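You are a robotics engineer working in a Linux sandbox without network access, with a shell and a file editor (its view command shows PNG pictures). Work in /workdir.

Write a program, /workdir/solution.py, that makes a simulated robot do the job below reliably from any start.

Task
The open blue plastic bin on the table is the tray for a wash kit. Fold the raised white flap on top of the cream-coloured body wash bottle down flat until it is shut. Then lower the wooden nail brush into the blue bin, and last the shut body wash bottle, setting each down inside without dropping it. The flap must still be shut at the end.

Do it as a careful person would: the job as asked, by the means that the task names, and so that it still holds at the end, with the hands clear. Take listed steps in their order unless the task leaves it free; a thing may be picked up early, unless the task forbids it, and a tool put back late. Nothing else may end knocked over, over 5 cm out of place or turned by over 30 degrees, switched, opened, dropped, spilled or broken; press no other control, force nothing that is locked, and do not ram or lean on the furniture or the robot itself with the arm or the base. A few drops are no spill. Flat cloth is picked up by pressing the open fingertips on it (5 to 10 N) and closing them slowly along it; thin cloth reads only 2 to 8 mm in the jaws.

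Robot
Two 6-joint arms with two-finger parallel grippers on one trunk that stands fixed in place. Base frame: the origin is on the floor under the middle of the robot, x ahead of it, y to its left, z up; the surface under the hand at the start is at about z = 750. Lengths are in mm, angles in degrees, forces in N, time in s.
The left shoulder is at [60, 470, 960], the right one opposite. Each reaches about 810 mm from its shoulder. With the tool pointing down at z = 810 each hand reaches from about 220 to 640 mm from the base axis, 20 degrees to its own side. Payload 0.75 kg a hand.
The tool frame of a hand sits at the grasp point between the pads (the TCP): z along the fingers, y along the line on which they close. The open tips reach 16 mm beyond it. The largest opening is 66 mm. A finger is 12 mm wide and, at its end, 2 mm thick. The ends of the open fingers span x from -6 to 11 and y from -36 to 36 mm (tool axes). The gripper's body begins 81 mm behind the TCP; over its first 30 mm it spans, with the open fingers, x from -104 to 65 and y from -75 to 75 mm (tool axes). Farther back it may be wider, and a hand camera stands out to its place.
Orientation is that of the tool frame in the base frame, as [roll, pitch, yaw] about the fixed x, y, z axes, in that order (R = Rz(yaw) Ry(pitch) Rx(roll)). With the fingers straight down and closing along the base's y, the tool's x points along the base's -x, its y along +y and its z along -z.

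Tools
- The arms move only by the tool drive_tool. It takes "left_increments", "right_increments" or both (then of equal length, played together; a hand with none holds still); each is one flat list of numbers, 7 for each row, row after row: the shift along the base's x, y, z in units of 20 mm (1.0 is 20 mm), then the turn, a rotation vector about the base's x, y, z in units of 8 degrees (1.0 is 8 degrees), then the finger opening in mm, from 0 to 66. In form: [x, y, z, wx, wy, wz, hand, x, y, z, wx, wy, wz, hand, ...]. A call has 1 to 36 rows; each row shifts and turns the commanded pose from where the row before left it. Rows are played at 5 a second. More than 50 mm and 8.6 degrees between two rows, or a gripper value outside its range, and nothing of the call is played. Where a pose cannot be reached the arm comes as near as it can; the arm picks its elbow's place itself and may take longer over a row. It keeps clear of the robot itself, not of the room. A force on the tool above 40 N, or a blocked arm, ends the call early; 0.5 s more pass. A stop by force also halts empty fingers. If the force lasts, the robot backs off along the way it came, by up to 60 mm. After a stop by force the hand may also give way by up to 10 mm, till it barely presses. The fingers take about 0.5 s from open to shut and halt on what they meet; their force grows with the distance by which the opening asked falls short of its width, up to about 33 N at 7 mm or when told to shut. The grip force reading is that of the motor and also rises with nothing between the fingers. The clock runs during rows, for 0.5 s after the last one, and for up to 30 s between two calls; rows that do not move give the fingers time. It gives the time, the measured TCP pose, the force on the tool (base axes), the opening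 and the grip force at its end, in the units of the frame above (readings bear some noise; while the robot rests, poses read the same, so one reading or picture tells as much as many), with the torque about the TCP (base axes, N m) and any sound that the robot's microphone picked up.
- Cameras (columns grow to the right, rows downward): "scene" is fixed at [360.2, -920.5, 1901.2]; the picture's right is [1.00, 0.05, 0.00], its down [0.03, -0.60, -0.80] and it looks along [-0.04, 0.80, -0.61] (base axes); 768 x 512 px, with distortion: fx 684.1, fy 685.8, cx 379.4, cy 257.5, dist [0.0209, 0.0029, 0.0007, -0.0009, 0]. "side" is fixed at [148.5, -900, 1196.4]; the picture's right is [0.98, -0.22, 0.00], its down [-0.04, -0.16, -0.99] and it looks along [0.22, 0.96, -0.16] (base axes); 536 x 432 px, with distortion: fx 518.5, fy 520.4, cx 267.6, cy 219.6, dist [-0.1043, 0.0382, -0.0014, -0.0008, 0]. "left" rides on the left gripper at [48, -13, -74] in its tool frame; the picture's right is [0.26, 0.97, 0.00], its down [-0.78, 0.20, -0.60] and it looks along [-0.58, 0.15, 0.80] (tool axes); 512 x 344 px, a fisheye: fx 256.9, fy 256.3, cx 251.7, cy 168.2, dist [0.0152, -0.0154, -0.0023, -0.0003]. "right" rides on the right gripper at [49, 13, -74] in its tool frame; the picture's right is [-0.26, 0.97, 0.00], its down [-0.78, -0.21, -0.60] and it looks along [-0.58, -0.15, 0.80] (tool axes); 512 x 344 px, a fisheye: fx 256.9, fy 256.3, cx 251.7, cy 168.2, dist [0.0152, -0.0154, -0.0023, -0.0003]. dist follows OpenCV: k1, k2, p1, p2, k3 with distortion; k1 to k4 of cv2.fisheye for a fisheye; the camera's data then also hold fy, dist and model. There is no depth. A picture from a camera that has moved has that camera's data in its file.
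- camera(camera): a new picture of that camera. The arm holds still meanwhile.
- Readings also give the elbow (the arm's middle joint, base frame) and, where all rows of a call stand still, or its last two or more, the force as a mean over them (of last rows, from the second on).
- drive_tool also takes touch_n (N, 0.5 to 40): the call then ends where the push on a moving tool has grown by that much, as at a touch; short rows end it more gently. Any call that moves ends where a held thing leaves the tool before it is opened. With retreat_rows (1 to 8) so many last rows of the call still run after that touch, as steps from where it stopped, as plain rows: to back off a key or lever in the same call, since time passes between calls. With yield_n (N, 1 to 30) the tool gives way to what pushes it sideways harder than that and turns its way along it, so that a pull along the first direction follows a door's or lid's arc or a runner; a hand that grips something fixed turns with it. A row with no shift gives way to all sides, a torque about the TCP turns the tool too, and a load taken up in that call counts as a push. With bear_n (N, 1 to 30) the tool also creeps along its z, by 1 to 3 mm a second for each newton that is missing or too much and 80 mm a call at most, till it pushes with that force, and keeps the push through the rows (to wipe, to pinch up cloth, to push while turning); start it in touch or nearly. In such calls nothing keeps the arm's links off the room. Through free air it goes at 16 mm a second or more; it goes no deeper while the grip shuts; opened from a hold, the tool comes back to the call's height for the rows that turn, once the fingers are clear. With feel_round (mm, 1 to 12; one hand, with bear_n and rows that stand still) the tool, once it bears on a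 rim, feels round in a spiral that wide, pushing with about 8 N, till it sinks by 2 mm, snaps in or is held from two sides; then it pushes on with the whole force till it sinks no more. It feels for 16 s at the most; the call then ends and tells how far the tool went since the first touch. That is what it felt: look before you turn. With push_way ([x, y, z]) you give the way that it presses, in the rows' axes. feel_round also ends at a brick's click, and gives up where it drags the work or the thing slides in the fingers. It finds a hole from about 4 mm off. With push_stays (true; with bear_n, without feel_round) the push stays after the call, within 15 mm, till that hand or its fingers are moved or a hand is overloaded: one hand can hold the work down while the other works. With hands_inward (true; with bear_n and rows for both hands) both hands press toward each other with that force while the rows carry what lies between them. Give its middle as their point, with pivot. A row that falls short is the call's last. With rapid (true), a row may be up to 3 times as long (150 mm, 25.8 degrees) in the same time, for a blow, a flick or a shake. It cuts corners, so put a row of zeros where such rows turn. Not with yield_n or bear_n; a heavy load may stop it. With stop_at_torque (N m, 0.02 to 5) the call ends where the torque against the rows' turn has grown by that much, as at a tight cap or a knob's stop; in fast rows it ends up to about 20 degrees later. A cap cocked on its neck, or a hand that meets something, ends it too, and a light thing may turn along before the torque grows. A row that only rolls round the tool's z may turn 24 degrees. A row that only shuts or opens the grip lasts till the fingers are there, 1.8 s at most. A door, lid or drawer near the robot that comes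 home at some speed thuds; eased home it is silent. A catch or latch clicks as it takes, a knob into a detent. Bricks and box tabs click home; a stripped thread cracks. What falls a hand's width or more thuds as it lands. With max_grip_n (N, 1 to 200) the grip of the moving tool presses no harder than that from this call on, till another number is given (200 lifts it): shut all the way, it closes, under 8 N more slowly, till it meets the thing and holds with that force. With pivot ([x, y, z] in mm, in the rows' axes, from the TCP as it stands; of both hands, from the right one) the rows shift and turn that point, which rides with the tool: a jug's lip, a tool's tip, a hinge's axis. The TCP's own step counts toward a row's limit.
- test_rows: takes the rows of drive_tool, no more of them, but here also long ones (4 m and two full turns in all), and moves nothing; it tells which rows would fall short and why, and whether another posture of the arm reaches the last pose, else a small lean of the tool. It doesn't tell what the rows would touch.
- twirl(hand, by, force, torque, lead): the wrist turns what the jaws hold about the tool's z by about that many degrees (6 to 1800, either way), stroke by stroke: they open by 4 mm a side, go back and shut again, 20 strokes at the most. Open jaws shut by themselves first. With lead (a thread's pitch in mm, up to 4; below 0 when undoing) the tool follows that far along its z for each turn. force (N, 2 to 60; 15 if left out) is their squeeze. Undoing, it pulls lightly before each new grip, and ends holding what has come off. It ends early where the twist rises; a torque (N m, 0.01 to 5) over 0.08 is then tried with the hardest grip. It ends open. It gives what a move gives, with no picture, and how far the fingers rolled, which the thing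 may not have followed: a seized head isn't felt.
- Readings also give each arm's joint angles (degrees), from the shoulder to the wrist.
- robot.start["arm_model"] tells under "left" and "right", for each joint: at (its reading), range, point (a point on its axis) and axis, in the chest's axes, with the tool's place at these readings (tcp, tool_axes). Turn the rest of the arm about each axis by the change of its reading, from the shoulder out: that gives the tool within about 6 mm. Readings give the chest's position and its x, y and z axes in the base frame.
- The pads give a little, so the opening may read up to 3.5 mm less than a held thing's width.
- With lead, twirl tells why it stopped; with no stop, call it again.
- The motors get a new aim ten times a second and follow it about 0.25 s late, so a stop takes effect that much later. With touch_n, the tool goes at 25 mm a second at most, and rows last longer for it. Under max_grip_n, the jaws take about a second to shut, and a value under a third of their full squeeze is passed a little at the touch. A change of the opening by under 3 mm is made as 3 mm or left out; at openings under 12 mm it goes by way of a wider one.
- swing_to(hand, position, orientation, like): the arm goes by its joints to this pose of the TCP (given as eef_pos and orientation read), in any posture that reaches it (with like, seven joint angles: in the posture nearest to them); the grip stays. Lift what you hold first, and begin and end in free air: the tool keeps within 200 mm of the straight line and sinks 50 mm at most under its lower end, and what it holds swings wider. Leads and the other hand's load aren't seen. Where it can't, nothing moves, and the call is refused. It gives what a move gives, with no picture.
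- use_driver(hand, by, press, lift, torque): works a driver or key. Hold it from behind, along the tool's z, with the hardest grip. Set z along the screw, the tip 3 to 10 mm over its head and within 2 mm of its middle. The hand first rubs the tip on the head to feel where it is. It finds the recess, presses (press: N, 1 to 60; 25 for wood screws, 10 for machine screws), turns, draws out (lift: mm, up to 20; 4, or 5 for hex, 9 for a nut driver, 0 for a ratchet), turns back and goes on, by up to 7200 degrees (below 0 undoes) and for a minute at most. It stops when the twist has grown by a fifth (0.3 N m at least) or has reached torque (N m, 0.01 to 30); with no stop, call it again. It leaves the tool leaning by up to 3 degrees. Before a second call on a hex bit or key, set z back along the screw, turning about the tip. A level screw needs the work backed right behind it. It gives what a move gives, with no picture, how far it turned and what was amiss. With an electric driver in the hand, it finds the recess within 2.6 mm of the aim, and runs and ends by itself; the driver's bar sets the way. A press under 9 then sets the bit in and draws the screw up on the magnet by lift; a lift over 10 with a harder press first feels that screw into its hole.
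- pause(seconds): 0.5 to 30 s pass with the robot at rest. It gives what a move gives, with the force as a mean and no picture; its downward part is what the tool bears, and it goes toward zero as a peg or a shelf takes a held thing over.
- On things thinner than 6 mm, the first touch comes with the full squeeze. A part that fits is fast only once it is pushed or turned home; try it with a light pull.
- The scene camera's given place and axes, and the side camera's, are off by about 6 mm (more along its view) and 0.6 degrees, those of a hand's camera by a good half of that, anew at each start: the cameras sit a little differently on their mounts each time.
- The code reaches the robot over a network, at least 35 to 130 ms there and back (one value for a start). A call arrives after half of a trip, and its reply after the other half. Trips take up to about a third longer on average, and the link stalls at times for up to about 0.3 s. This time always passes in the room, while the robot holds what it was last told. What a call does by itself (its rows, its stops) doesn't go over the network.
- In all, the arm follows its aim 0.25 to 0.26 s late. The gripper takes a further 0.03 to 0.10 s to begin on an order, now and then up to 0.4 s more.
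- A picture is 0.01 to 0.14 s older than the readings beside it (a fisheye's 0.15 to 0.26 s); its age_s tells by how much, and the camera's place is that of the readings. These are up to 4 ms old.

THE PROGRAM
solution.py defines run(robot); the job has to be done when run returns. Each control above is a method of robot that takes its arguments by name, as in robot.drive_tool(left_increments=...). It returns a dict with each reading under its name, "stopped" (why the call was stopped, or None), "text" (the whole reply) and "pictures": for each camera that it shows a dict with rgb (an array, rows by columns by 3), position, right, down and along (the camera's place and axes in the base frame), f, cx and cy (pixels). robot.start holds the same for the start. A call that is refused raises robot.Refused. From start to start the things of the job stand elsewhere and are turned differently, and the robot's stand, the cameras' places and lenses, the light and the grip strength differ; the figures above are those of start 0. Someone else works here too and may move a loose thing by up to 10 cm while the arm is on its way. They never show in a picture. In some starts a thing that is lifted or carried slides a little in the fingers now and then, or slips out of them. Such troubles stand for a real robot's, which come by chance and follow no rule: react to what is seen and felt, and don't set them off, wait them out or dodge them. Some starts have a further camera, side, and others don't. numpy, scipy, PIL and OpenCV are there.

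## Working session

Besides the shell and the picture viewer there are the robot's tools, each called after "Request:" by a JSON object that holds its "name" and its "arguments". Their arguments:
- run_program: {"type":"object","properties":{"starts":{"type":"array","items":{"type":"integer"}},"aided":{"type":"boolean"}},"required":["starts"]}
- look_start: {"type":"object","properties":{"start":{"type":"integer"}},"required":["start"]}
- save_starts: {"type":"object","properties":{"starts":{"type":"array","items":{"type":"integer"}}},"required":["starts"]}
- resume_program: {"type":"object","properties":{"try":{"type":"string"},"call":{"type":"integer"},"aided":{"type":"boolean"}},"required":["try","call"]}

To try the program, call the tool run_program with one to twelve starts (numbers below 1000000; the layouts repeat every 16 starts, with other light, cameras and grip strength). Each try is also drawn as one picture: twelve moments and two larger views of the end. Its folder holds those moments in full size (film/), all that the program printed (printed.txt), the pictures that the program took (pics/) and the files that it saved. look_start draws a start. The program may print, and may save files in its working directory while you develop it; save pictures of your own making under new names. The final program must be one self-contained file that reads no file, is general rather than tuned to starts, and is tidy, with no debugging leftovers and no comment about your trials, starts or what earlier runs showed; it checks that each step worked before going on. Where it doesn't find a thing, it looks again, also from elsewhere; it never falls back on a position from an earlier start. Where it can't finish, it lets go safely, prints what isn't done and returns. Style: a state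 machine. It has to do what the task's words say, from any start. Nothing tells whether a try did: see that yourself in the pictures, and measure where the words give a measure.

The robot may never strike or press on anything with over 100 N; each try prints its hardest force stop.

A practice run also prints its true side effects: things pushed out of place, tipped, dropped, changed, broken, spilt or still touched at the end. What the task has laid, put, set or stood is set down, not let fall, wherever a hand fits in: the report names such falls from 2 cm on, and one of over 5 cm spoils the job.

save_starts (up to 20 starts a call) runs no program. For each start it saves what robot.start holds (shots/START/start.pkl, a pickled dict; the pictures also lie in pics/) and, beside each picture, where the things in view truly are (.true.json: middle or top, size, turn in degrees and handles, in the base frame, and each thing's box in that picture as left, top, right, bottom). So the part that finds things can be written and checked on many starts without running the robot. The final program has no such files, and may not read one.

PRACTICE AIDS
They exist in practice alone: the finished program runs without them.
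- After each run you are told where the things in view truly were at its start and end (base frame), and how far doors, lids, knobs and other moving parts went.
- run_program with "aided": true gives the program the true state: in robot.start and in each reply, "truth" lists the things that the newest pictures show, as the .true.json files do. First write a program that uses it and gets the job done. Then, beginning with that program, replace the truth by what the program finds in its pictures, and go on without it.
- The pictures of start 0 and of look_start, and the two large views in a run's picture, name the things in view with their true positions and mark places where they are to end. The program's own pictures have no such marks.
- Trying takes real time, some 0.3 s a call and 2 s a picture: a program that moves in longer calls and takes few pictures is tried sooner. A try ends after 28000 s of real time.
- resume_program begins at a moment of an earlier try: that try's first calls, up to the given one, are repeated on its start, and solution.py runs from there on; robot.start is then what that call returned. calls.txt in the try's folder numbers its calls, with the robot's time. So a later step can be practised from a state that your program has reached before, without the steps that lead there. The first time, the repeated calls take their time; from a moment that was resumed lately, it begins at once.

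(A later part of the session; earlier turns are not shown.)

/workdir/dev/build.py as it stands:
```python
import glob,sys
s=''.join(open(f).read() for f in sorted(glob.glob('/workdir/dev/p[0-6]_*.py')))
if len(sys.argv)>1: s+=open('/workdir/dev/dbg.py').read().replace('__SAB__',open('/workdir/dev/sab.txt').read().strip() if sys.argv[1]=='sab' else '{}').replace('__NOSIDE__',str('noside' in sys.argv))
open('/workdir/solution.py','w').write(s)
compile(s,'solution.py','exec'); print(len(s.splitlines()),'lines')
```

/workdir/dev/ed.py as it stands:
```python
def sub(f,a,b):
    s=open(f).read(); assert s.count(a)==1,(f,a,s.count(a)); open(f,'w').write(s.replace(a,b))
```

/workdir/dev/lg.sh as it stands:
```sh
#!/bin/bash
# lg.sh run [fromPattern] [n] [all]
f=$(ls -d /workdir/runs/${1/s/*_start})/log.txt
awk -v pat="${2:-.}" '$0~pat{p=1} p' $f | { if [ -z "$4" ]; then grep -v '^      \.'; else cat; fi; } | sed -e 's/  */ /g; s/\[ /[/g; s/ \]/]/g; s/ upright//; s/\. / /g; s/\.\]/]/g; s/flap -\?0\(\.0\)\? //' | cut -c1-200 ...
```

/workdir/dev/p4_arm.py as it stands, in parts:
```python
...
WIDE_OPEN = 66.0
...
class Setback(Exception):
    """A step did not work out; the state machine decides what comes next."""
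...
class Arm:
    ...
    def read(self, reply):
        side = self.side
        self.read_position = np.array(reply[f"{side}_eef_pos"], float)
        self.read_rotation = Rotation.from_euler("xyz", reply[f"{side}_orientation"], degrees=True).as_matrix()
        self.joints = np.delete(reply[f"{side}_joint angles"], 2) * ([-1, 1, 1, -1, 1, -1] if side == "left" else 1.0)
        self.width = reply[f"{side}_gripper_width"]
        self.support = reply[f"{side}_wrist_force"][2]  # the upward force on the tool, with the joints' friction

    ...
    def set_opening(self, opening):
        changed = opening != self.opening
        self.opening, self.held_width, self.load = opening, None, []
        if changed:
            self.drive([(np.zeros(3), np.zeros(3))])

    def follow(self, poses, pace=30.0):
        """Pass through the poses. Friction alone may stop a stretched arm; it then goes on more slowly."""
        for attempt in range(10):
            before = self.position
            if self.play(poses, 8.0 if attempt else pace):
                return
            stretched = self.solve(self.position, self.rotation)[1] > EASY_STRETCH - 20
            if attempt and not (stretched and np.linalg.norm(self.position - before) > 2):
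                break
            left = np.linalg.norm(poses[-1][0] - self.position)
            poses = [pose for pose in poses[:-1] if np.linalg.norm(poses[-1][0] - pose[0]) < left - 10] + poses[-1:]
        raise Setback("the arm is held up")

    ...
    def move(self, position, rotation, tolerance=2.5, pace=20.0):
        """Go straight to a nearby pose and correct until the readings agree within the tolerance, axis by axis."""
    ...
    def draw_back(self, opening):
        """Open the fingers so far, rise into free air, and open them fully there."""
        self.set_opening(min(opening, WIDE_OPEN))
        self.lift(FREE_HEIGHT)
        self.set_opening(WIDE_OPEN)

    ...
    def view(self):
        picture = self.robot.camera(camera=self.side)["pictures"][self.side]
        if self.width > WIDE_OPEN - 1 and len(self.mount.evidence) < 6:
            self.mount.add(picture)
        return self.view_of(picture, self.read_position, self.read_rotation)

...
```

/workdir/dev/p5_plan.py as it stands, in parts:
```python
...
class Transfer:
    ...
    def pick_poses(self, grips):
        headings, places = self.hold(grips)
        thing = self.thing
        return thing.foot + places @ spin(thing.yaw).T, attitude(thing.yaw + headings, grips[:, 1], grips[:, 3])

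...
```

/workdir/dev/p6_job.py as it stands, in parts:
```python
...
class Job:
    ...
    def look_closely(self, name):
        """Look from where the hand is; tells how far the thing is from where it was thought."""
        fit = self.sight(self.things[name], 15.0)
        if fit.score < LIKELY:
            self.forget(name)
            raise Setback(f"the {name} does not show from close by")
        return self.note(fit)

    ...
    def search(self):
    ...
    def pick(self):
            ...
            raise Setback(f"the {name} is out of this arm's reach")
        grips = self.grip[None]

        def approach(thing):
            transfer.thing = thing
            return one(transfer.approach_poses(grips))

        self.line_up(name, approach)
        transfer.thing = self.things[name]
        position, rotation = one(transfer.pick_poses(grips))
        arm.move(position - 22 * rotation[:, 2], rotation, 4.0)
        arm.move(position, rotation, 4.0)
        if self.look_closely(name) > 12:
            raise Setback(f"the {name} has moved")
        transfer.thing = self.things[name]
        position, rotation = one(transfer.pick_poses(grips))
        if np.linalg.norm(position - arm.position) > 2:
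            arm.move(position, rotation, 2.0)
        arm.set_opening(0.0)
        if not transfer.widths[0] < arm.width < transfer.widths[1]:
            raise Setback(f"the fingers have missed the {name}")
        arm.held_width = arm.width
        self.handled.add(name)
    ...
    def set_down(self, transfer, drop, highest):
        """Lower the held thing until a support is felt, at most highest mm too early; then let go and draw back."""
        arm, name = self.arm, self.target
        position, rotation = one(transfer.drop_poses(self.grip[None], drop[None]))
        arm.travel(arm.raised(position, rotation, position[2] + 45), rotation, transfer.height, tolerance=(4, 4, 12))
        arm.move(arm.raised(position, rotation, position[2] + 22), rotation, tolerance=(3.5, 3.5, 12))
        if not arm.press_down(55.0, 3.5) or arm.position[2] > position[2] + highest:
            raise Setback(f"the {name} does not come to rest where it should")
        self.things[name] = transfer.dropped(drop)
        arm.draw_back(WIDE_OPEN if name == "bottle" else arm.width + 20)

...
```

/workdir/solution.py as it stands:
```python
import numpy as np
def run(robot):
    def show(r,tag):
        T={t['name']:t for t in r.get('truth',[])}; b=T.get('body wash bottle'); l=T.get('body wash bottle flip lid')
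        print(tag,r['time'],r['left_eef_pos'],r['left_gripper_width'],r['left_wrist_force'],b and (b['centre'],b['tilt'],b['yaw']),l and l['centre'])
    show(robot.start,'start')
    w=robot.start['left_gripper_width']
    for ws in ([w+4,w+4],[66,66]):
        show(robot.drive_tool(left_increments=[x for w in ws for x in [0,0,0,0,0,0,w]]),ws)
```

```bash
cd /workdir/dev; for r in /workdir/runs/*; do [ -f $r/log.txt ] && grep -H -A1 '!! moved nail brush' $r/log.txt | python3 -c "
import sys,re,numpy as np
L=sys.stdin.read().split('\n')
for i,l in enumerate(L):
    m=re.search(r'runs/(\S+)/log.*!! moved (.*?) (\[.*?\]) -> (\[.*?\]).* tilt (\S+)',l)
    if m:
        a,b=np.array(eval(m[3])),np.array(eval(m[4]))
        if np.linalg.norm(a-b)>25 and abs(a[2]-b[2])<2: print(m[1],a,b,re.sub(' +',' ',L[i+1].split('log.txt')[-1])[:110])
"; done | tail -40
```

```text
010_start0 [287. 364. 771.] [239. 357. 771.] - !! moved body wash bottle [331.0, 360.0, 842.0] -> [304.0, 353.0, 873.0] yaw -77.0 -77.0 tilt 18
012_start19 [520.  76. 767.] [477.  27. 767.] - .54 t99 l n7 d[ 11. -13.2 -43.3] at [519.1 77.9 796.5] F [-19. 18. 3.] w 65.9 flap -0.0 rerr 1.2 s572
012_start21 [510. 203. 767.] [554. 240. 767.] - .44 t80 l n15 d[ 40.3 -23.8 -173.9] at [519.3 208.7 845.4] F [-1. 0. 4.] w 66.0 flap -0.0 rerr 0.5 s563
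013_start38 [392.  66. 767.] [369. 115. 767.] - .45 t78 l n7 d[ 14.9 -16.7 -42. ] at [390.1 54.1 803.7] F [-12. 14. 4.] w 65.9 flap -0.0 rerr 0.5 s519
013_start43 [601. 165. 767.] [577. 211. 767.] - .42 t82 l n15 d[ 36.7 -17.1 -176. ] at [580.1 168.7 843.4] F [ 4. -2. 6.] w 66.0 flap -0.0 rerr 0.6 s550
016_start55 [321.  -1. 767.] [268.  -5. 767.] - .110 t215 l n15 d[ 14.4 -16.4 -187.1] at [315.6 2.5 841.3] F [-1. 1. 6.] w 65.8 flap -0.0 rerr 0.5 s525
016_start58 [512. 137. 767.] [572. 159. 767.] - .47 t88 l n7 d[ 22. -17.2 -35.6] at [517.6 132.8 801.6] F [-18. 12. 2.] w 65.9 flap -0.0 rerr 0.4 s543
016_start59 [601. 165. 767.] [548. 181. 767.] - .50 t91 l n15 d[ 37.6 -20.1 -180.1] at [577.9 165.5 842.3] F [ 5. -3. 6.] w 65.7 flap -0.0 rerr 0.7 s553
017_start40 [353.  22. 767.] [401.  21. 767.] - .45 t84 l n14 d[ 7.4 -14.7 -171.9] at [341.3 27.4 844.5] F [ 2. -2. 6.] w 65.9 flap -0.0 rerr 0.2 s525
017_start40 [408.  21. 767.] [436.  21. 767.] - .47 t89 l n16 d[ -8.4 12.5 190.9] at [ 333.1 36.3 1009.8] F [ 1. -3. -6.] w 65.9 flap -0.0 rerr 0.5 s566
017_start44 [ 553. -304.  767.] [ 594. -339.  767.] - .48 t112 r n16 d[ 0.8 -3.9 -197.3] at [ 520.5 -304.6 833. ] F [2. 2. 6.] w 65.9 flap -0.0 rerr 0.6 s432
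017_start50 [579. 137. 771.] [599.  92. 771.] - !! moved body wash bottle [549.0, 160.0, 970.0] -> [539.0, 169.0, 842.0] yaw 27.0 36.0 tilt 1
018_start25 [ 379. -293.  767.] [ 372. -349.  767.] - .58 t110 r n5 d[ 1.6 2.1 -45.1] at [ 370. -295.6 804.6] F [2. 2. 6.] w 65.8 flap -0.0 rerr 0.6 s348
019_start34 [503. -44. 767.] [462. -24. 767.] - .55 t118 r n13 d[ 35.7 35.3 -166.1] at [492. -49.9 850.5] F [-3. -2. 4.] w 65.9 flap -0.0 rerr 0.5 s565
019_start50 [ 374. -106.  767.] [ 403. -159.  767.] - .80 t174 l n16 d[ 5.7 -4.5 -194.2] at [355.4 -81.6 823.9] F [ 2. -5. 6.] w 66.0 flap -0.0 rerr 0.3 s525
019_start76 [ 553. -304.  767.] [ 570. -251.  767.] - .49 t106 r n16 d[ -2.9 -1.8 -178.6] at [ 528.6 -303. 835.7] F [1. 2. 6.] w 65.9 flap -0.0 rerr 0.5 s461
023_start1027 [520.  76. 767.] [490.  39. 767.] - .55 t102 l n15 d[ 30.2 -23.8 -177.7] at [502.1 91.3 840.3] F [ 3. -2. 5.] w 66.1 flap -0.0 rerr 0.6 s547
023_start66 [ 375. -109.  767.] [307. -38. 767.] - .85 t178 l n16 d[ 4.7 3.2 -199.6] at [351. -84.4 822.2] F [ 3. -4. 6.] w 66.0 flap -0.0 rerr 0.3 s518
024_start1017 [398.   5. 767.] [350. -24. 767.] - .81 t161 l n5 d[ 5.1 -16.3 -35.3] at [388.6 -2.7 803.6] F [-13. 20. 3.] w 65.9 flap -0.0 rerr 0.3 s540
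024_start1041 [395. 136. 767.] [384.  89. 767.] - .48 t80 l n13 d[ -4.2 2.9 -170.7] at [388.8 141.4 850.9] F [ 1. -2. 6.] w 65.8 flap -0.0 rerr 0.7 s483
```

```bash
cd /workdir/dev; ./lg.sh 024s1017 'see#13 brush' 40 a; ./lg.sh 018s25 'PICK brush' 40 a | grep -B6 -A12 'moved nail'
```

```text
 see#13 brush z844 s0.87 sh1.00 [391.4 -4.4 750] yaw 93 lean [2 2.8 0.1] rise -2.1 err [-6.6 -9.4] 0.4
 !! moved nail brush [398.0, 5.0, 767.0] -> [350.0, -24.0, 767.0] yaw -87.0 -86.0 tilt 0
 .81 t161 l n5 d[5.1 -16.3 -35.3] at [388.6 -2.7 803.6] F [-13 20 3] w 65.9 rerr 0.3 s540
 !! moved nail brush [350.0, -24.0, 767.0] -> [357.0, -31.0, 771.0] yaw -86.0 -86.0 tilt 22
 .82 t163 l n3 d[2.9 -5.1 -19.9] at [401.1 -10.1 801.3] F [-6 13 12] w 65.1 rerr 2.4 s544
 !! moved nail brush [357.0, -31.0, 771.0] -> [354.0, -33.0, 767.0] yaw -86.0 -62.0 tilt 77
 .83 t164 l n3 d[-11 2.4 -18.2] at [392 -11.4 786.4] F [-8 18 16] w 65.1 rerr 0.9 s545
 !! moved nail brush [354.0, -33.0, 767.0] -> [344.0, -37.0, 767.0] yaw -62.0 -57.0 tilt 77
 .84 t165 l n3 d[-1.7 7.2 -6.8] at [385.5 -5.3 767.9] F [2 0 8] w 65.5 rerr 1.8 s543
 .85 t166 l n4 d[12.7 -12.6 42.3] at [386.3 -7 771.4] F [-3 2 -8] w 65.9 rerr 1.6 s545
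 .86 t167 l n3 d[3.1 0.5 8.1] at [390.6 -10 784.3] F [9 -13 -8] w 65.9 rerr 0.2 s544
 see#14 brush z782 s0.04 sh0.57 [358.8 -65.2 750] yaw 80 lean [2.1 3 0.1] rise -2.1 err [14.8 -28.2] -42.7
 ** SETBACK Setback('the brush does not show from close by')
RECOVER brush call 87 t 167
 .88 t172 l n19 d[-24.9 37.7 235.7] at [372.1 19.4 1023.6] F [4 -6 -5] w 65.9 rerr 0.8 s569
SEARCH brush call 88 t 172
 .89 t174 l n6 d[-24.8 32.4 -11.7] at [350.2 52.5 1016.7] F [16 -22 7] w 65.9 rerr 0.9 s547
 see#15 brush z1015 s0.45 sh0.94 on its side [337.5 -44.1 750] yaw 124 lean [2.2 2.9 0.1] rise -2.2 err [-6.5 -7.1] 0.9
 .91 t177 l n9 d[-22 -42 14] at [328 12.3 1026.8] F [0 2 -7] w 65.9 rerr 1.8 s547
 see#16 brush z1025 s0.68 sh1.00 on its side [338.1 -51.4 750] yaw 125 lean [1.4 3.8 0.1] rise -0.3 err [-5.9 -14.4] 2.0
PICK brush call 92 t 177
 .93 t183 l n18 d[-47 389.7 86.5] at [283 399.7 1138.2] F [12 -4 9] w 65.9 rerr 1.6 s436
 transfer left bin [621.2 101.8 750] 48 [199 9.7 14.7 -15.2] [9.4 -22.7 31.3 25.5 8.1] cost [7.3] [17]
 .95 t200 l n20 d[8.5 -435.1 -130.4] at [286.9 -29.6 1002.1] F [-9 18 -4] w 65.9 rerr 3.1 s540
 see#17 brush z1002 s0.83 sh0.98 on its side [342.9 -49 750] yaw 123 lean [1.8 2.8 0.1] rise 3.7 err [-1.1 -12] 0.3
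 .97 t203 l n4 d[-0.1 3.9 29.3] at [288.8 -30.1 1013] F [-1 4 -10] w 65.9 rerr 0.6 s545
 .98 t204 l n5 d[41.1 24.4 -21] at [325.5 -4.2 1011.1] F [-16 22 -9] w 65.9 rerr 0.9 s559
 .99 t208 l n15 d[18.3 -21.4 -180.4] at [345.7 -25.4 837.1] F [3 -5 6] w 65.9 rerr 0.3 s537
 see#18 brush z841 s0.71 sh1.00 on its side [346.2 -55.6 750] yaw 125 lean [1.9 3 0.1] rise 12.6 err [2.2 -18.6] 1.5
 .101 t210 l n3 d[3.4 -13.2 -6.5] at [348.5 -35.3 824.5] F [-14 23 1] w 65.9 rerr 0.7 s546
 see#19 brush z837 s0.73 sh1.00 on its side [348.1 -58.6 750] yaw 125 lean [2.1 2.9 0.1] rise 15.6 err [4.1 -21.6] 1.6
 .103 t212 l n8 d[10.3 -28.3 -41] at [358 -63.7 782.1] F [-16 27 3] w 65.9 rerr 0.4 s571
 .104 t213 l n3 d[-1 -6.9 -18.5] at [360.8 -68.8 774.7] F [8 -14 2] w 65.9 rerr 1.3 s575 STOP row 3 (left hand): the force on the tool passed its limit at 40 N (the readings
 .105 t215 l n4 d[-6.4 -2.7 -10.1] at [357 -72.5 775] F [-1 3 4] w 65.9 rerr 1.3 s575
 .106 t216 l n3 d[0.6 3.2 -11.3] at [357.2 -72.7 774.3] F [-2 5 15] w 65.5 rerr 1.0 s575
 .107 t217 l n3 d[-1.1 2.5 -10.6] at [357.1 -73 774.4] F [14 -21 4] w 65.9 rerr 0.7 s577 STOP row 3 (left hand): the force on the tool passed its limit at 40 N (the readings
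 .108 t219 l n4 d[-4.5 4.4 -14.6] at [357.2 -72.8 774.6] F [0 -1 9] w 65.9 rerr 1.3 s575
 .109 t220 l n3 d[1.5 1.9 -7.8] at [356.8 -72.6 774.2] F [-15 24 12] w 65.5 rerr 0.9 s576
 .110 t221 l n3 d[-1.1 0.2 -10.1] at [357.6 -73.1 774.7] F [14 -22 4] w 65.9 rerr 1.1 s577 STOP row 3 (left hand): the force on the tool passed its limit at 40 N (the readings
 .111 t223 l n4 d[-1.4 7.1 -14.9] at [357 -72.6 774.3] F [5 -11 8] w 65.5 rerr 1.0 s575
 see#8 brush z1016 s1.04 sh1.00 [368.6 -295.9 750] yaw -8 lean [-4.7 -3.6 0] rise -4.9 err [-10.4 -2.9] -2.7
 .53 t104 r n4 d[47.1 -10.1 2.6] at [358.5 -295.9 1017.7] F [-12 -4 -4] w 65.8 rerr 0.8 s423
 .54 t107 r n13 d[-7.5 0.6 -169.9] at [354.9 -294.4 853.3] F [2 2 7] w 65.8 rerr 0.6 s344
 see#9 brush z848 s1.01 sh1.00 [377.6 -298.5 750] yaw -10 lean [-4.7 -4 0] rise -2.7 err [-1.4 -5.5] -5.4
 .56 t108 r n3 d[14.7 -2.8 -2.5] at [365.7 -298.7 847.6] F [-12 -5 1] w 65.8 rerr 0.7 s351
 see#10 brush z845 s1.01 sh1.00 [379.3 -296.9 750] yaw -10 lean [-4.6 -3.8 0] rise -2.1 err [0.3 -3.9] -5.4
 !! moved nail brush [379.0, -293.0, 767.0] -> [372.0, -349.0, 767.0] yaw -5.0 -8.0 tilt 0
 .58 t110 r n5 d[1.6 2.1 -45.1] at [370 -295.6 804.6] F [2 2 6] w 65.8 rerr 0.6 s348
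 .59 t112 r n3 d[8.9 0.2 -19.4] at [375.7 -294.9 785.3] F [-10 -3 10] w 65.3 rerr 0.4 s350
 see#11 brush z783 s0.53 sh0.44 [364.5 -358.5 750] yaw -15 lean [-5.3 -2.9 0] rise 0.4 err [-7.5 -8.5] -6.9
 ** SETBACK Setback('the brush has moved')
RECOVER brush call 60 t 112
 .61 t116 r n19 d[-0.9 -1.3 238.7] at [379.3 -296 1009.3] F [-1 -1 -9] w 65.8 rerr 1.1 s435
PICK brush call 61 t 116
 .62 t120 r n8 d[-103.5 -101.6 104.3] at [279.9 -396.4 1123.2] F [9 4 4] w 65.8 rerr 1.8 s431
 transfer right brush [400 0 750] 90 [-87.1 4.6 -5.6 0] [0 0 0 -5.2 1.5] cost [0.2] [0.4]
 .65 t132 r n6 d[48.2 56.5 -112.6] at [322.7 -340.7 1018] F [-0 -1 5] w 65.8 rerr 1.9 s384
 see#12 brush z1018 s1.04 sh1.00 [361.1 -352 750] yaw -10 lean [-5.1 -2.7 0] rise -1.8 err [-10.9 -1] -2.8
 .67 t134 r n3 d[29.4 -7.7 2.3] at [349 -349.1 1014.1] F [-11 -4 -4] w 65.8 rerr 0.9 s394
```

```bash
cd /workdir/dev; cat p3_fit.py; sed -n 60,156p p2_models.py
```

```text
# ---------------------------------------------------------------- fitting shapes to pictures

FINE = (5, 4, 3, 3, 2, 2)  # how many pixels from the outline borders are sought, step by step


def ramp(value, zero, one):
    return np.clip((value - zero) / (one - zero), 0.0, 1.0)


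def tints(image):
    """How red and how blue each pixel is beside its green."""
    logs = np.log(image + 8)
    return logs[..., ::2] - logs[..., 1:2]


def colour_match(image, cast, name):
    """How well each pixel's colour suits the named thing, from 0 to 1."""
    (red, blue), light = np.moveaxis(tints(image) - cast, -1, 0), image[..., 1]
    if name == "bin":
        return ramp(blue, 0.18, 0.38) * ramp(red, -0.05, -0.2)
    if name == "brush":
        bleached = 0.08 * ramp(image[..., 0], 240, 252)  # overexposure takes the tint out of the wood
        red, blue = red + bleached, blue - bleached
        return ramp(red, -0.04, 0.03) * ramp(red, 0.45, 0.33) * ramp(blue, -0.1, -0.22) * ramp(light, 50, 100)
    white = ramp(red, -0.3, -0.17) * ramp(red, 0.19, 0.09) * ramp(blue, -0.42, -0.28) * ramp(blue, 0.3, 0.16)
    cream = ramp(blue - red, 0.16, 0.02)
    return white * (0.5 + 0.5 * cream) * ramp(light, 35, 85)


def sample(image, pixels):
    """Interpolated values of an image at a 2-D array of pixel positions."""
    pixels = pixels.astype(np.float32)
    return cv2.remap(image, pixels[..., 0], pixels[..., 1], cv2.INTER_LINEAR, borderMode=cv2.BORDER_CONSTANT)


def outline(parts, eye, count):
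    """Points on the silhouette of a union of convex parts, their outward directions and parts."""
    ahead = unit(np.mean([unit(part - eye).mean(0) for part in parts], 0))
    across = unit(np.cross(ahead, np.eye(3)[np.argmin(np.abs(ahead))]))
    frame = np.column_stack([across, np.cross(ahead, across), ahead])

    def flat(points):
        local = unit(points - eye) @ frame
        return local[:, :2] / np.maximum(local[:, 2:], 0.05)

    loops = []
    for part in parts:
        loop = part[cv2.convexHull((flat(part) * 1000).astype(np.float32), returnPoints=False)[:, 0]]
        loop = np.vstack([loop, loop[:1]])
        loops.append((loop, flat(loop), np.linalg.norm(np.diff(unit(loop - eye), axis=0), axis=1)))
    rays = unit(np.vstack(parts) - eye)
    step = 2.8 * np.linalg.norm(np.ptp(rays, axis=0)) / count
    points, normals = [], []
    for loop, _, lengths in loops:
        ends = np.r_[0, np.cumsum(lengths)]
        along = np.arange(step / 2, ends[-1], step)
        k = np.searchsorted(ends, along) - 1
        edge = loop[k + 1] - loop[k]
        here = loop[k] + edge * ((along - ends[k]) / lengths[k])[:, None]
        points.append(here)
        normals.append(unit(np.cross(edge, here - eye)))
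    owners = np.repeat(np.arange(len(parts)), [len(p) for p in points])
    points, normals = np.vstack(points), np.vstack(normals)
    beyond = flat(points + 0.3 * normals)
    keep = np.ones(len(points), bool)
    for _, corners, _ in loops:
        edge = np.diff(corners, axis=0)
        gap = beyond[:, None] - corners[:-1]
        keep &= (edge[:, 0] * gap[..., 1] - edge[:, 1] * gap[..., 0] < 0).any(1)
    return points[keep], normals[keep], owners[keep]


class View(Camera):
    """A picture with its camera.

    A hand's camera is thought to be turned by lean (give or take doubt) about the pivot, and to be higher by rise.
    """

    def __init__(self, picture, pivot=None, lean=np.zeros(3), rise=0.0, doubt=0.3):
        super().__init__(picture)
        self.image = cv2.GaussianBlur(np.asarray(picture["rgb"], np.float32), (0, 0), 0.8)
        self.clear = np.ones(self.image.shape[:2], np.float32)
        self.clear[:2] = self.clear[-2:] = self.clear[:, :2] = self.clear[:, -2:] = 0
        self.fixed = pivot is None
        self.pivot = self.position if self.fixed else pivot
        self.lean, self.rise, self.doubt = lean, rise, doubt
        self.least_share = 0.5  # so much of a thing's outline is expected to be in view
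        self.matches = {}
        # A view of the whole room is about grey on average, which tells the camera's colour cast.
        self.cast = 0.7 * (np.median(tints(self.image), axis=(0, 1)) - [-0.09, 0.04]) if self.fixed else np.zeros(2)
        if self.fisheye:
            rows, columns = np.indices(self.clear.shape)
            self.clear[np.hypot(columns - self.centre[0], rows - self.centre[1]) > 1.02 * self.focal[0]] = 0

    def guess(self, thing):
        return Fit(thing, self.lean, self.rise)

    def silhouette(self, parts):
        mask = np.zeros(self.clear.shape, np.uint8)
        for part in parts:
            cv2.fillConvexPoly(mask, cv2.convexHull(np.round(self.project(part)).astype(np.int32)), 1)
        return mask

    def balance(self, parts):
        """Take the camera's colour cast from these dark grey parts."""
        inside = cv2.erode(self.silhouette(parts), np.ones((15, 15), np.uint8)) * self.clear > 0
        self.cast = 0.85 * (np.median(tints(self.image)[inside], 0) - [-0.07, 0.03])

    def hide(self, parts, margin):
        """Mark the pixels covered by these parts as telling nothing."""
        grown = cv2.dilate(self.silhouette(parts), np.ones((2 * margin + 1,) * 2, np.uint8))
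        self.clear = self.clear * (grown == 0)

    def shade(self, name, parts):
        """In front of these parts of the blue bin, whatever is not blue suits the named thing, however dim it is."""
        not_blue = self.silhouette(parts) * ramp(tints(self.image)[..., 1] - self.cast[1], 0.3, 0.1)
        self.matches = {name: np.maximum(self.match(name), not_blue).astype(np.float32)}

    def match(self, name):
        if name not in self.matches:
            self.matches[name] = colour_match(self.image, self.cast, name).astype(np.float32)
        return self.matches[name]

    def edges(self, name, pixels, normals, reach):
        """Offset along each normal to the likeliest border of the thing, its evidence, and whether it is in view."""
        offsets = np.arange(-reach - 5, reach + 6.0)
        lines = pixels[:, None] + offsets[:, None] * normals[:, None]
        sideways = normals[:, None, ::-1] * [1, -1]
        colours = sum(sample(self.image, lines + k * sideways) for k in (-1, 0, 1)) / 3
        match, clear = sample(self.match(name), lines), sample(self.clear, lines)

        def at(array, shift):
            return array[:, 5 + shift:len(offsets) - 5 + shift]

        def step(shift):
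            return np.linalg.norm(at(colours, shift - 1) - at(colours, shift + 1), axis=-1)

        before, strength, after = step(-1), step(0), step(1)
        inside = np.maximum(at(match, -2), (at(match, -3) + at(match, -5)) / 2)
        outside = (at(match, 3) + at(match, 4)) / 2
        faint = np.clip(0.14 * at(colours, -2).max(-1), 10, 18)
        evidence = (strength >= before) * (strength > after) * strength / (strength + faint)
        # Where the bin's rim has a wall beyond it, its outer edge is the one that darkens outward.
        inner_edge = (name == "bin") * (at(colours, 1) > at(colours, -1))[..., 2]
        evidence *= (0.1 + 0.9 * inside) * (1 - (0.4 + 0.5 * inner_edge) * outside)
        evidence *= at(clear, -3) * at(clear, 3) > 0.9
        offsets = offsets[5:-5]
        best = np.argmax(evidence / (1 + (offsets / reach) ** 2), axis=1)
        pick = np.arange(len(best)), best
        fraction = 0.5 * (after - before)[pick] / np.maximum((2 * strength - before - after)[pick], 1e-3)
        seen = clear[:, reach + 2] * clear[:, reach + 8] > 0.9
        return offsets[best] + np.clip(fraction, -0.5, 0.5), evidence[pick] * seen, seen


@dataclass
class Fit:
    """A thing as found in one view. The camera truly is turned by lean about its pivot and higher by rise."""
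    thing: Thing
    lean: np.ndarray
    rise: float = 0.0
    score: float = 0.0
    shown: float = 0.0


def as_read(view, fit, points):
    """True points, moved to where the camera's given pose has to look for them."""
    return (points - view.pivot - fit.rise * UP) @ turn(fit.lean) + view.pivot


def trace(view, fit, reach):
    """The thing's expected outline in the view, with the borders found beside it."""
    thing, parts = fit.thing, fit.thing.shown_parts()
    eye = turn(fit.lean) @ (view.position - view.pivot) + view.pivot + fit.rise * UP
    points, outward, owners = outline(parts, eye, 150)
    on_flap = owners == len(parts) - 1
    if thing.name == "bin":
        # A wall seen edge-on mirrors the table, so its foot does not show; the rim always does.
        heights = points[:, 2] - thing.foot[2]
        on_rim = (np.abs(heights[:, None] - [BIN_LOW_END, BIN_HEIGHT]) < 0.1).any(1)
        keep = ~on_rim & ((heights > 3) | (np.abs(outward[:, 2]) > 0.13))
        points = np.vstack([points[keep], thing.to_base(BIN_RIM[:, 0])])
        across = unit(np.cross(BIN_RIM[:, 1] @ spin(thing.yaw).T, points[-len(BIN_RIM):] - eye))
        outward, on_flap = np.vstack([outward[keep], across]), np.zeros(len(points), bool)
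    pixels = view.project(as_read(view, fit, points))
    normals = unit(view.project(as_read(view, fit, points + 0.5 * outward)) - pixels)
    return (as_read(view, fit, points), pixels, normals, on_flap) + view.edges(thing.name, pixels, normals, reach)


def refine(view, fit, reaches):
    """Draw the outline onto the picture's borders by moving the thing and correcting the camera."""
    first_flap = fit.thing.flap
    flap_spread = 12.0 if fit.thing.name == "bottle" and fit.thing.rest == "upright" else 0.01
    # Unknowns: x, y, yaw, flap, the camera's lean about x and y, its rise, and glare that widens the outline.
    stiffness = 1 / np.array([100, 100, 60, flap_spread, view.doubt, view.doubt, 3.5, 0.3]) ** 2
    glare, degree = 0.0, np.pi / 180
    for reach in reaches:
        thing = fit.thing
        points, pixels, normals, on_flap, offsets, evidence, _ = trace(view, fit, reach)
        x_axis, y_axis = np.eye(3)[:2]
        motions = [x_axis, y_axis, degree * np.cross(UP, points - as_read(view, fit, thing.foot)),
                   degree * on_flap[:, None] * np.cross(points - as_read(view, fit, thing.to_base(HINGE)),
                                                        spin(thing.yaw)[:, 0]),
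                   degree * np.cross(points - view.pivot, x_axis), degree * np.cross(points - view.pivot, y_axis), -UP]
        slopes = [((view.project(points + 0.1 * motion) - pixels) * normals).sum(1) * 10 for motion in motions]
        jacobian = np.column_stack(slopes + [np.ones(len(points))])
        strain = np.array([0, 0, 0, thing.flap - first_flap, *(fit.lean - view.lean)[:2], fit.rise - view.rise, glare])
        change = np.zeros(8)
        for _ in range(4):
            misfit = (offsets - glare - jacobian @ change) / (0.4 * reach)
            weighted = jacobian.T * (evidence / (1 + misfit ** 2) ** 2 / (1 + (reach / 3) ** 2))
            change = np.linalg.solve(weighted @ jacobian + np.diag(stiffness),
                                     weighted @ (offsets - glare) - stiffness * strain)
        glare += change[7]
        moved = replace(thing, foot=thing.foot + [*change[:2], 0], yaw=wrap(thing.yaw + change[2]),
                        flap=float(np.clip(thing.flap + change[3], 0, 150)))
        fit = Fit(moved, fit.lean + [*change[4:6], 0], fit.rise + change[6])
    points, _, _, _, offsets, evidence, seen = trace(view, fit, 3)
    fit.shown = float(seen.mean())
    # From close by, small errors of the shapes show as well as the picture's blur.
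    spread = np.hypot(1.1, 0.7 * view.focal[0] / np.linalg.norm(points - view.position, axis=1))
    agreement = evidence @ np.exp(-0.5 * ((offsets - glare) / spread) ** 2)
    agreement /= max(seen.sum(), view.least_share * len(seen))
    inside = view.silhouette([as_read(view, fit, part) for part in fit.thing.shown_parts()]) * view.clear > 0
    fit.score = float(agreement * ramp(view.match(fit.thing.name)[inside].mean(), 0.15, 0.55)) if inside.any() else 0.0
    return fit


def likely_places(view, model, middle, half_size, count):
    """Places in a square round middle where the model would cover pixels of its colour, and little more."""
    cell, margin = 4.0, 48
    inner, outer = [], []
    for part in replace(model, foot=np.zeros(3), yaw=0.0).parts():
        centre = part.mean(0)
        spokes = (part - centre)[::max(1, len(part) // (8 if model.name == "bottle" else 24)) | 1]
        inner += [centre + spokes * 0.85, centre + spokes * 0.4]
        outer += [centre + spokes + gap * unit(spokes * [1, 1, 0]) for gap in (12, 30)]
    probes = np.vstack(inner + outer)
    weights = np.repeat([1.0, -0.5 if model.name == "bin" else -0.85], len(probes) // 2) * 2 / len(probes)
    levels = np.round(probes[:, 2] / 8).astype(int)
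    size = int(2 * half_size / cell)
    axis = (np.arange(size + 2 * margin) - margin) * cell - half_size
    grid = np.stack(np.meshgrid(middle[0] + axis, middle[1] + axis, [model.foot[2]], indexing="ij"), -1)[:, :, 0]
    support = view.match(model.name) * view.clear
    maps = {level: sample(support, view.project(as_read(view, view.guess(model), grid + 8 * level * UP)))
            for level in set(levels)}
    yaws = np.arange(0, 180 if model.name == "brush" else 360, 15)
    scores = np.zeros((len(yaws), size, size), np.float32)
    for score, yaw in zip(scores, yaws):
        cells = np.round((probes @ spin(yaw).T)[:, :2] / cell).astype(int) + margin
        for (i, j), level, weight in zip(cells, levels, weights.tolist()):
            score += weight * maps[level][i:i + size, j:j + size]
    grid = grid[margin:-margin, margin:-margin]
    best, places = scores.max(0) * in_work_area(grid), []
    floor = max(0.3 * best.max(), 0.05)
    while len(places) < count and best.max() > floor:
        i, j = np.unravel_index(np.argmax(best), best.shape)
        best[max(i - 10, 0):i + 11, max(j - 10, 0):j + 11] = 0
        places.append(replace(model, foot=grid[i, j], yaw=float(yaws[np.argmax(scores[:, i, j])])))
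    return places


def in_work_area(points):
    """Whether points lie in front of the robot and about within an arm's reach."""
    return (points[..., 0] > 120) & (np.hypot(points[..., 0] - 60, np.abs(points[..., 1]) - 470) < 900)


def find(view, models, middle, half_size):
    """Fits of the models in a square round middle, best first, each at another place."""
    rough = (7, 6, 4, 3) if view.fixed else (14, 10, 7, 5, 4)
    fits = [refine(view, view.guess(place), rough) for model in models
            for place in likely_places(view, model, middle, half_size, 10 if half_size > 200 else 3)]
    for thing in [fit.thing for fit in best_apart(fits)[:2]]:
        if thing.rest == "upright" and thing.name != "brush":
            for flap in {model.flap for model in models}:
                for extra in range(0, 360, 30) if thing.name == "bin" else range(0, 360 if flap else 180, 45):
                    turned = replace(thing, yaw=thing.yaw + extra, flap=flap)
                    fits.append(refine(view, view.guess(turned), (2 * rough[0],) + rough))
        elif thing.name == "bottle":
            turned = replace(thing, foot=thing.to_base([0, 0, 100]) * [1, 1, 0] + thing.foot * UP, yaw=thing.yaw + 180)
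            fits.append(refine(view, view.guess(turned), (2 * rough[0],) + rough))
    fits.sort(key=lambda fit: -fit.score)
    return best_apart([refine(view, fit, FINE) for fit in fits[:4] + best_apart(fits)[1:3]])


def best_of(fits):
    return max(fits, key=lambda fit: fit.score)


def best_apart(fits):
    """The fits, best first, without those that a better one stands close to."""
    kept = []
    for fit in sorted(fits, key=lambda fit: -fit.score):
        if all(np.linalg.norm(fit.thing.foot - other.thing.foot) > 50 for other in kept):
            kept.append(fit)
    return kept


def track(view, thing):
    """The fit of a thing that is thought to be about where it was."""
    return best_of(refine(view, view.guess(thing), reaches + FINE) for reaches in ((20, 14, 10, 7), (8,)))

    shell = np.vstack([ring(0), ring(BIN_HEIGHT)])
    walls = [shell[shell[:, 1] > 0], shell[shell[:, 0] > 0], shell[shell[:, 0] < 0]]
    lips = [block((side * (BIN_HALF_WIDTH - BIN_LIP), side * (BIN_HALF_WIDTH - 3)),
                  (1 - BIN_HALF_LENGTH, 4 - BIN_HALF_LENGTH), (BIN_LOW_END, BIN_HEIGHT)) for side in (-1, 1)]
    return [np.vstack([ring(0), ring(BIN_LOW_END)])] + walls + lips


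def bin_rim():
    """Points on the outer top edge of each wall, each with the edge's direction, clockwise from above."""
    corners = np.array([[-1, -1, 1], [-1, 1, 1], [1, 1, 1], [1, -1, 1]]) * [BIN_HALF_WIDTH, BIN_HALF_LENGTH, BIN_HEIGHT]
    low_end = np.array([[1, -1, 1], [-1, -1, 1]]) * [BIN_HALF_WIDTH - BIN_LIP, BIN_HALF_LENGTH - 1.7, BIN_LOW_END]
    return np.array([(a + (b - a) * share, unit(b - a)) for a, b in [*zip(corners, corners[1:]), low_end]
                     for share in np.linspace(0.02, 0.98, 28)])


BIN_RIM = bin_rim()
RIGID_PARTS = {"brush": brush_parts(), "bin": bin_parts()}

# How a thing may rest: the turn from its own frame, and then the shift that lays it on its support.
RESTS = {
    "upright": (np.eye(3), np.zeros(3)),
    "lying": (np.roll(np.eye(3), 1, 0), np.array([-63.0, 0.0, 21.3])),
    "on its edge": (turn([0, 90, 0]), np.array([-63.0, 0.0, 34.3])),
    "on its back": (turn([180, 0, 0]), np.array([0.0, 0.0, BRUSH_HEIGHT])),
    "on its side": (turn([90, 0, 0]), np.array([0.0, (WOOD_BOTTOM + BRUSH_HEIGHT) / 2, BRUSH_HALF_WIDTH])),
}
FALLEN_RESTS = {"bottle": ["lying", "on its edge"], "brush": ["on its back", "on its side"], "bin": []}


@dataclass
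class Thing:
    """A thing resting at foot, the point of its support under its middle."""
    name: str
    foot: np.ndarray
    yaw: float = 0.0
    rest: str = "upright"
    flap: float = 0.0
    top_only: bool = False  # the brush's sides lie in shade and do not show

    def to_base(self, points):
        """Points given in the thing's own frame, in the base frame."""
        rotation, shift = RESTS[self.rest]
        return (np.asarray(points, float) @ rotation.T + shift) @ spin(self.yaw).T + self.foot

    def to_own(self, points):
        rotation, shift = RESTS[self.rest]
        return ((np.asarray(points, float) - self.foot) @ spin(self.yaw) - shift) @ rotation

    def parts(self):
        own = bottle_parts(self.flap) if self.name == "bottle" else RIGID_PARTS[self.name]
        return [self.to_base(part) for part in own]

    def shown_parts(self):
        return [part[part[:, 2] > part[:, 2].max() - 5] if self.top_only else part for part in self.parts()]

    def guises(self):
        """The ways in which the thing may show at its next sight."""
        if self.name == "brush":
            return [replace(self, top_only=top_only) for top_only in (False, True)]
        if self.name == "bottle" and self.rest == "upright" and self.flap < 100:
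            return [replace(self, flap=flap) for flap in {self.flap, 0.0, 35.0, 70.0, 100.0}]
        return [self]


def screens(other, thing, eye):
    """The parts of another thing that may hide the thing from the eye."""
    if other.name == "bin" and inside_bin(other, thing.foot):
        xs, ys = (-BIN_HALF_WIDTH, BIN_HALF_WIDTH), (-BIN_HALF_LENGTH, BIN_HALF_LENGTH)
        x, y, _ = other.to_own(eye)
        walls = [block([np.clip(x, *xs)], ys, (0, BIN_HEIGHT))] * int(abs(x) > xs[1])
        walls += [block(xs, [np.clip(y, *ys)], (0, BIN_HEIGHT if y > 0 else BIN_LOW_END))] * int(abs(y) > ys[1])
        return [other.to_base(wall) for wall in walls]
    if thing.name == "bin" and inside_bin(thing, other.foot):
        return other.parts() if other.name == "bottle" else []
    return other.parts() if np.linalg.norm(other.foot - eye) < np.linalg.norm(thing.foot - eye) else []


def inside_bin(tray, point):
    return bool((np.abs(tray.to_own(point)[:2]) < [BIN_HALF_WIDTH - 8, BIN_HALF_LENGTH - 8]).all())


# Edges of the wide open fingers as the left hand's camera sees them, in the tool frame; mirrored for the right one.
FINGER_EDGES = np.array([[[-0.4, -33, 12], [-3.7, -33, -25]], [[-1.9, 33, 12], [-9.8, 33, -25]],
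                         [[6, -33, 14.9], [0, -33, 14.5]], [[6, 33, 16.3], [0, 33, 16.2]],
                         [[9, -37.5, 13], [19, -39.3, -17]], [[9, 36.4, 13], [19, 33.9, -17]]])


def finger_hulls(opening):
    """The two fingers as convex point sets in the tool frame."""
    hulls = []
    for side in (-1, 1):
        slices = [block(xs, (side * (opening / 2 + inner), side * (opening / 2 + outer)), (z,))
                  for z, xs, inner, outer in ((16, (-4, 8), 0, 3), (-45, (-24, 27), 3, 27),
                                              (-60, (-29, 31), 5, 28), (-78, (-22, 22), 7, 28))]
        hulls.append(np.vstack(slices))
    return hulls
```

```bash
cd /workdir/dev; cat > /tmp/e1.py <<'EOF'
from ed import sub
sub('p3_fit.py','''    flap_spread = 12.0 if fit.thing.name == "bottle" and fit.thing.rest == "upright" else 0.01
''','''    flap_spread = 12.0 if fit.thing.name == "bottle" and fit.thing.rest == "upright" else 0.01
    rise_spread = 3.5 if fit.thing.rest == "upright" else 1.0  # how a fallen thing lies is only roughly known
''')
sub('p3_fit.py','view.doubt, view.doubt, 3.5, 0.3])','view.doubt, view.doubt, rise_spread, 0.3])')
sub('p4_arm.py','''    def follow(self, poses, pace=30.0):''','''    def let_go(self, opening):
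        """Ease the grip, then open in small steps, so that no finger drags the thing along."""
        for step in np.arange(self.width - 3, min(opening, WIDE_OPEN) - 3, 4.0):
            self.set_opening(step)
        self.draw_back(opening)

    def follow(self, poses, pace=30.0):''')
sub('p6_job.py','''        arm.draw_back(WIDE_OPEN if name == "bottle" else arm.width + 20)''','''        arm.let_go(WIDE_OPEN if name == "bottle" else arm.width + 20)''')
sub('p6_job.py','''        transfer.thing = self.things[name]
        position, rotation = one(transfer.pick_poses(grips))
        arm.move(position - 22 * rotation[:, 2], rotation, 4.0)
        arm.move(position, rotation, 4.0)
        if self.look_closely(name) > 12:
            raise Setback(f"the {name} has moved")
''','''        for short in (34.0, 0.0):
            transfer.thing = self.things[name]
            position, rotation = one(transfer.pick_poses(grips))
            arm.move(position - short * rotation[:, 2], rotation, 4.0)
            if self.look_closely(name) > 12:
                raise Setback(f"the {name} has moved")
''')
EOF
PYTHONPATH=. python3 /tmp/e1.py && python3 build.py dbg noside
```

```text
1755 lines
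```

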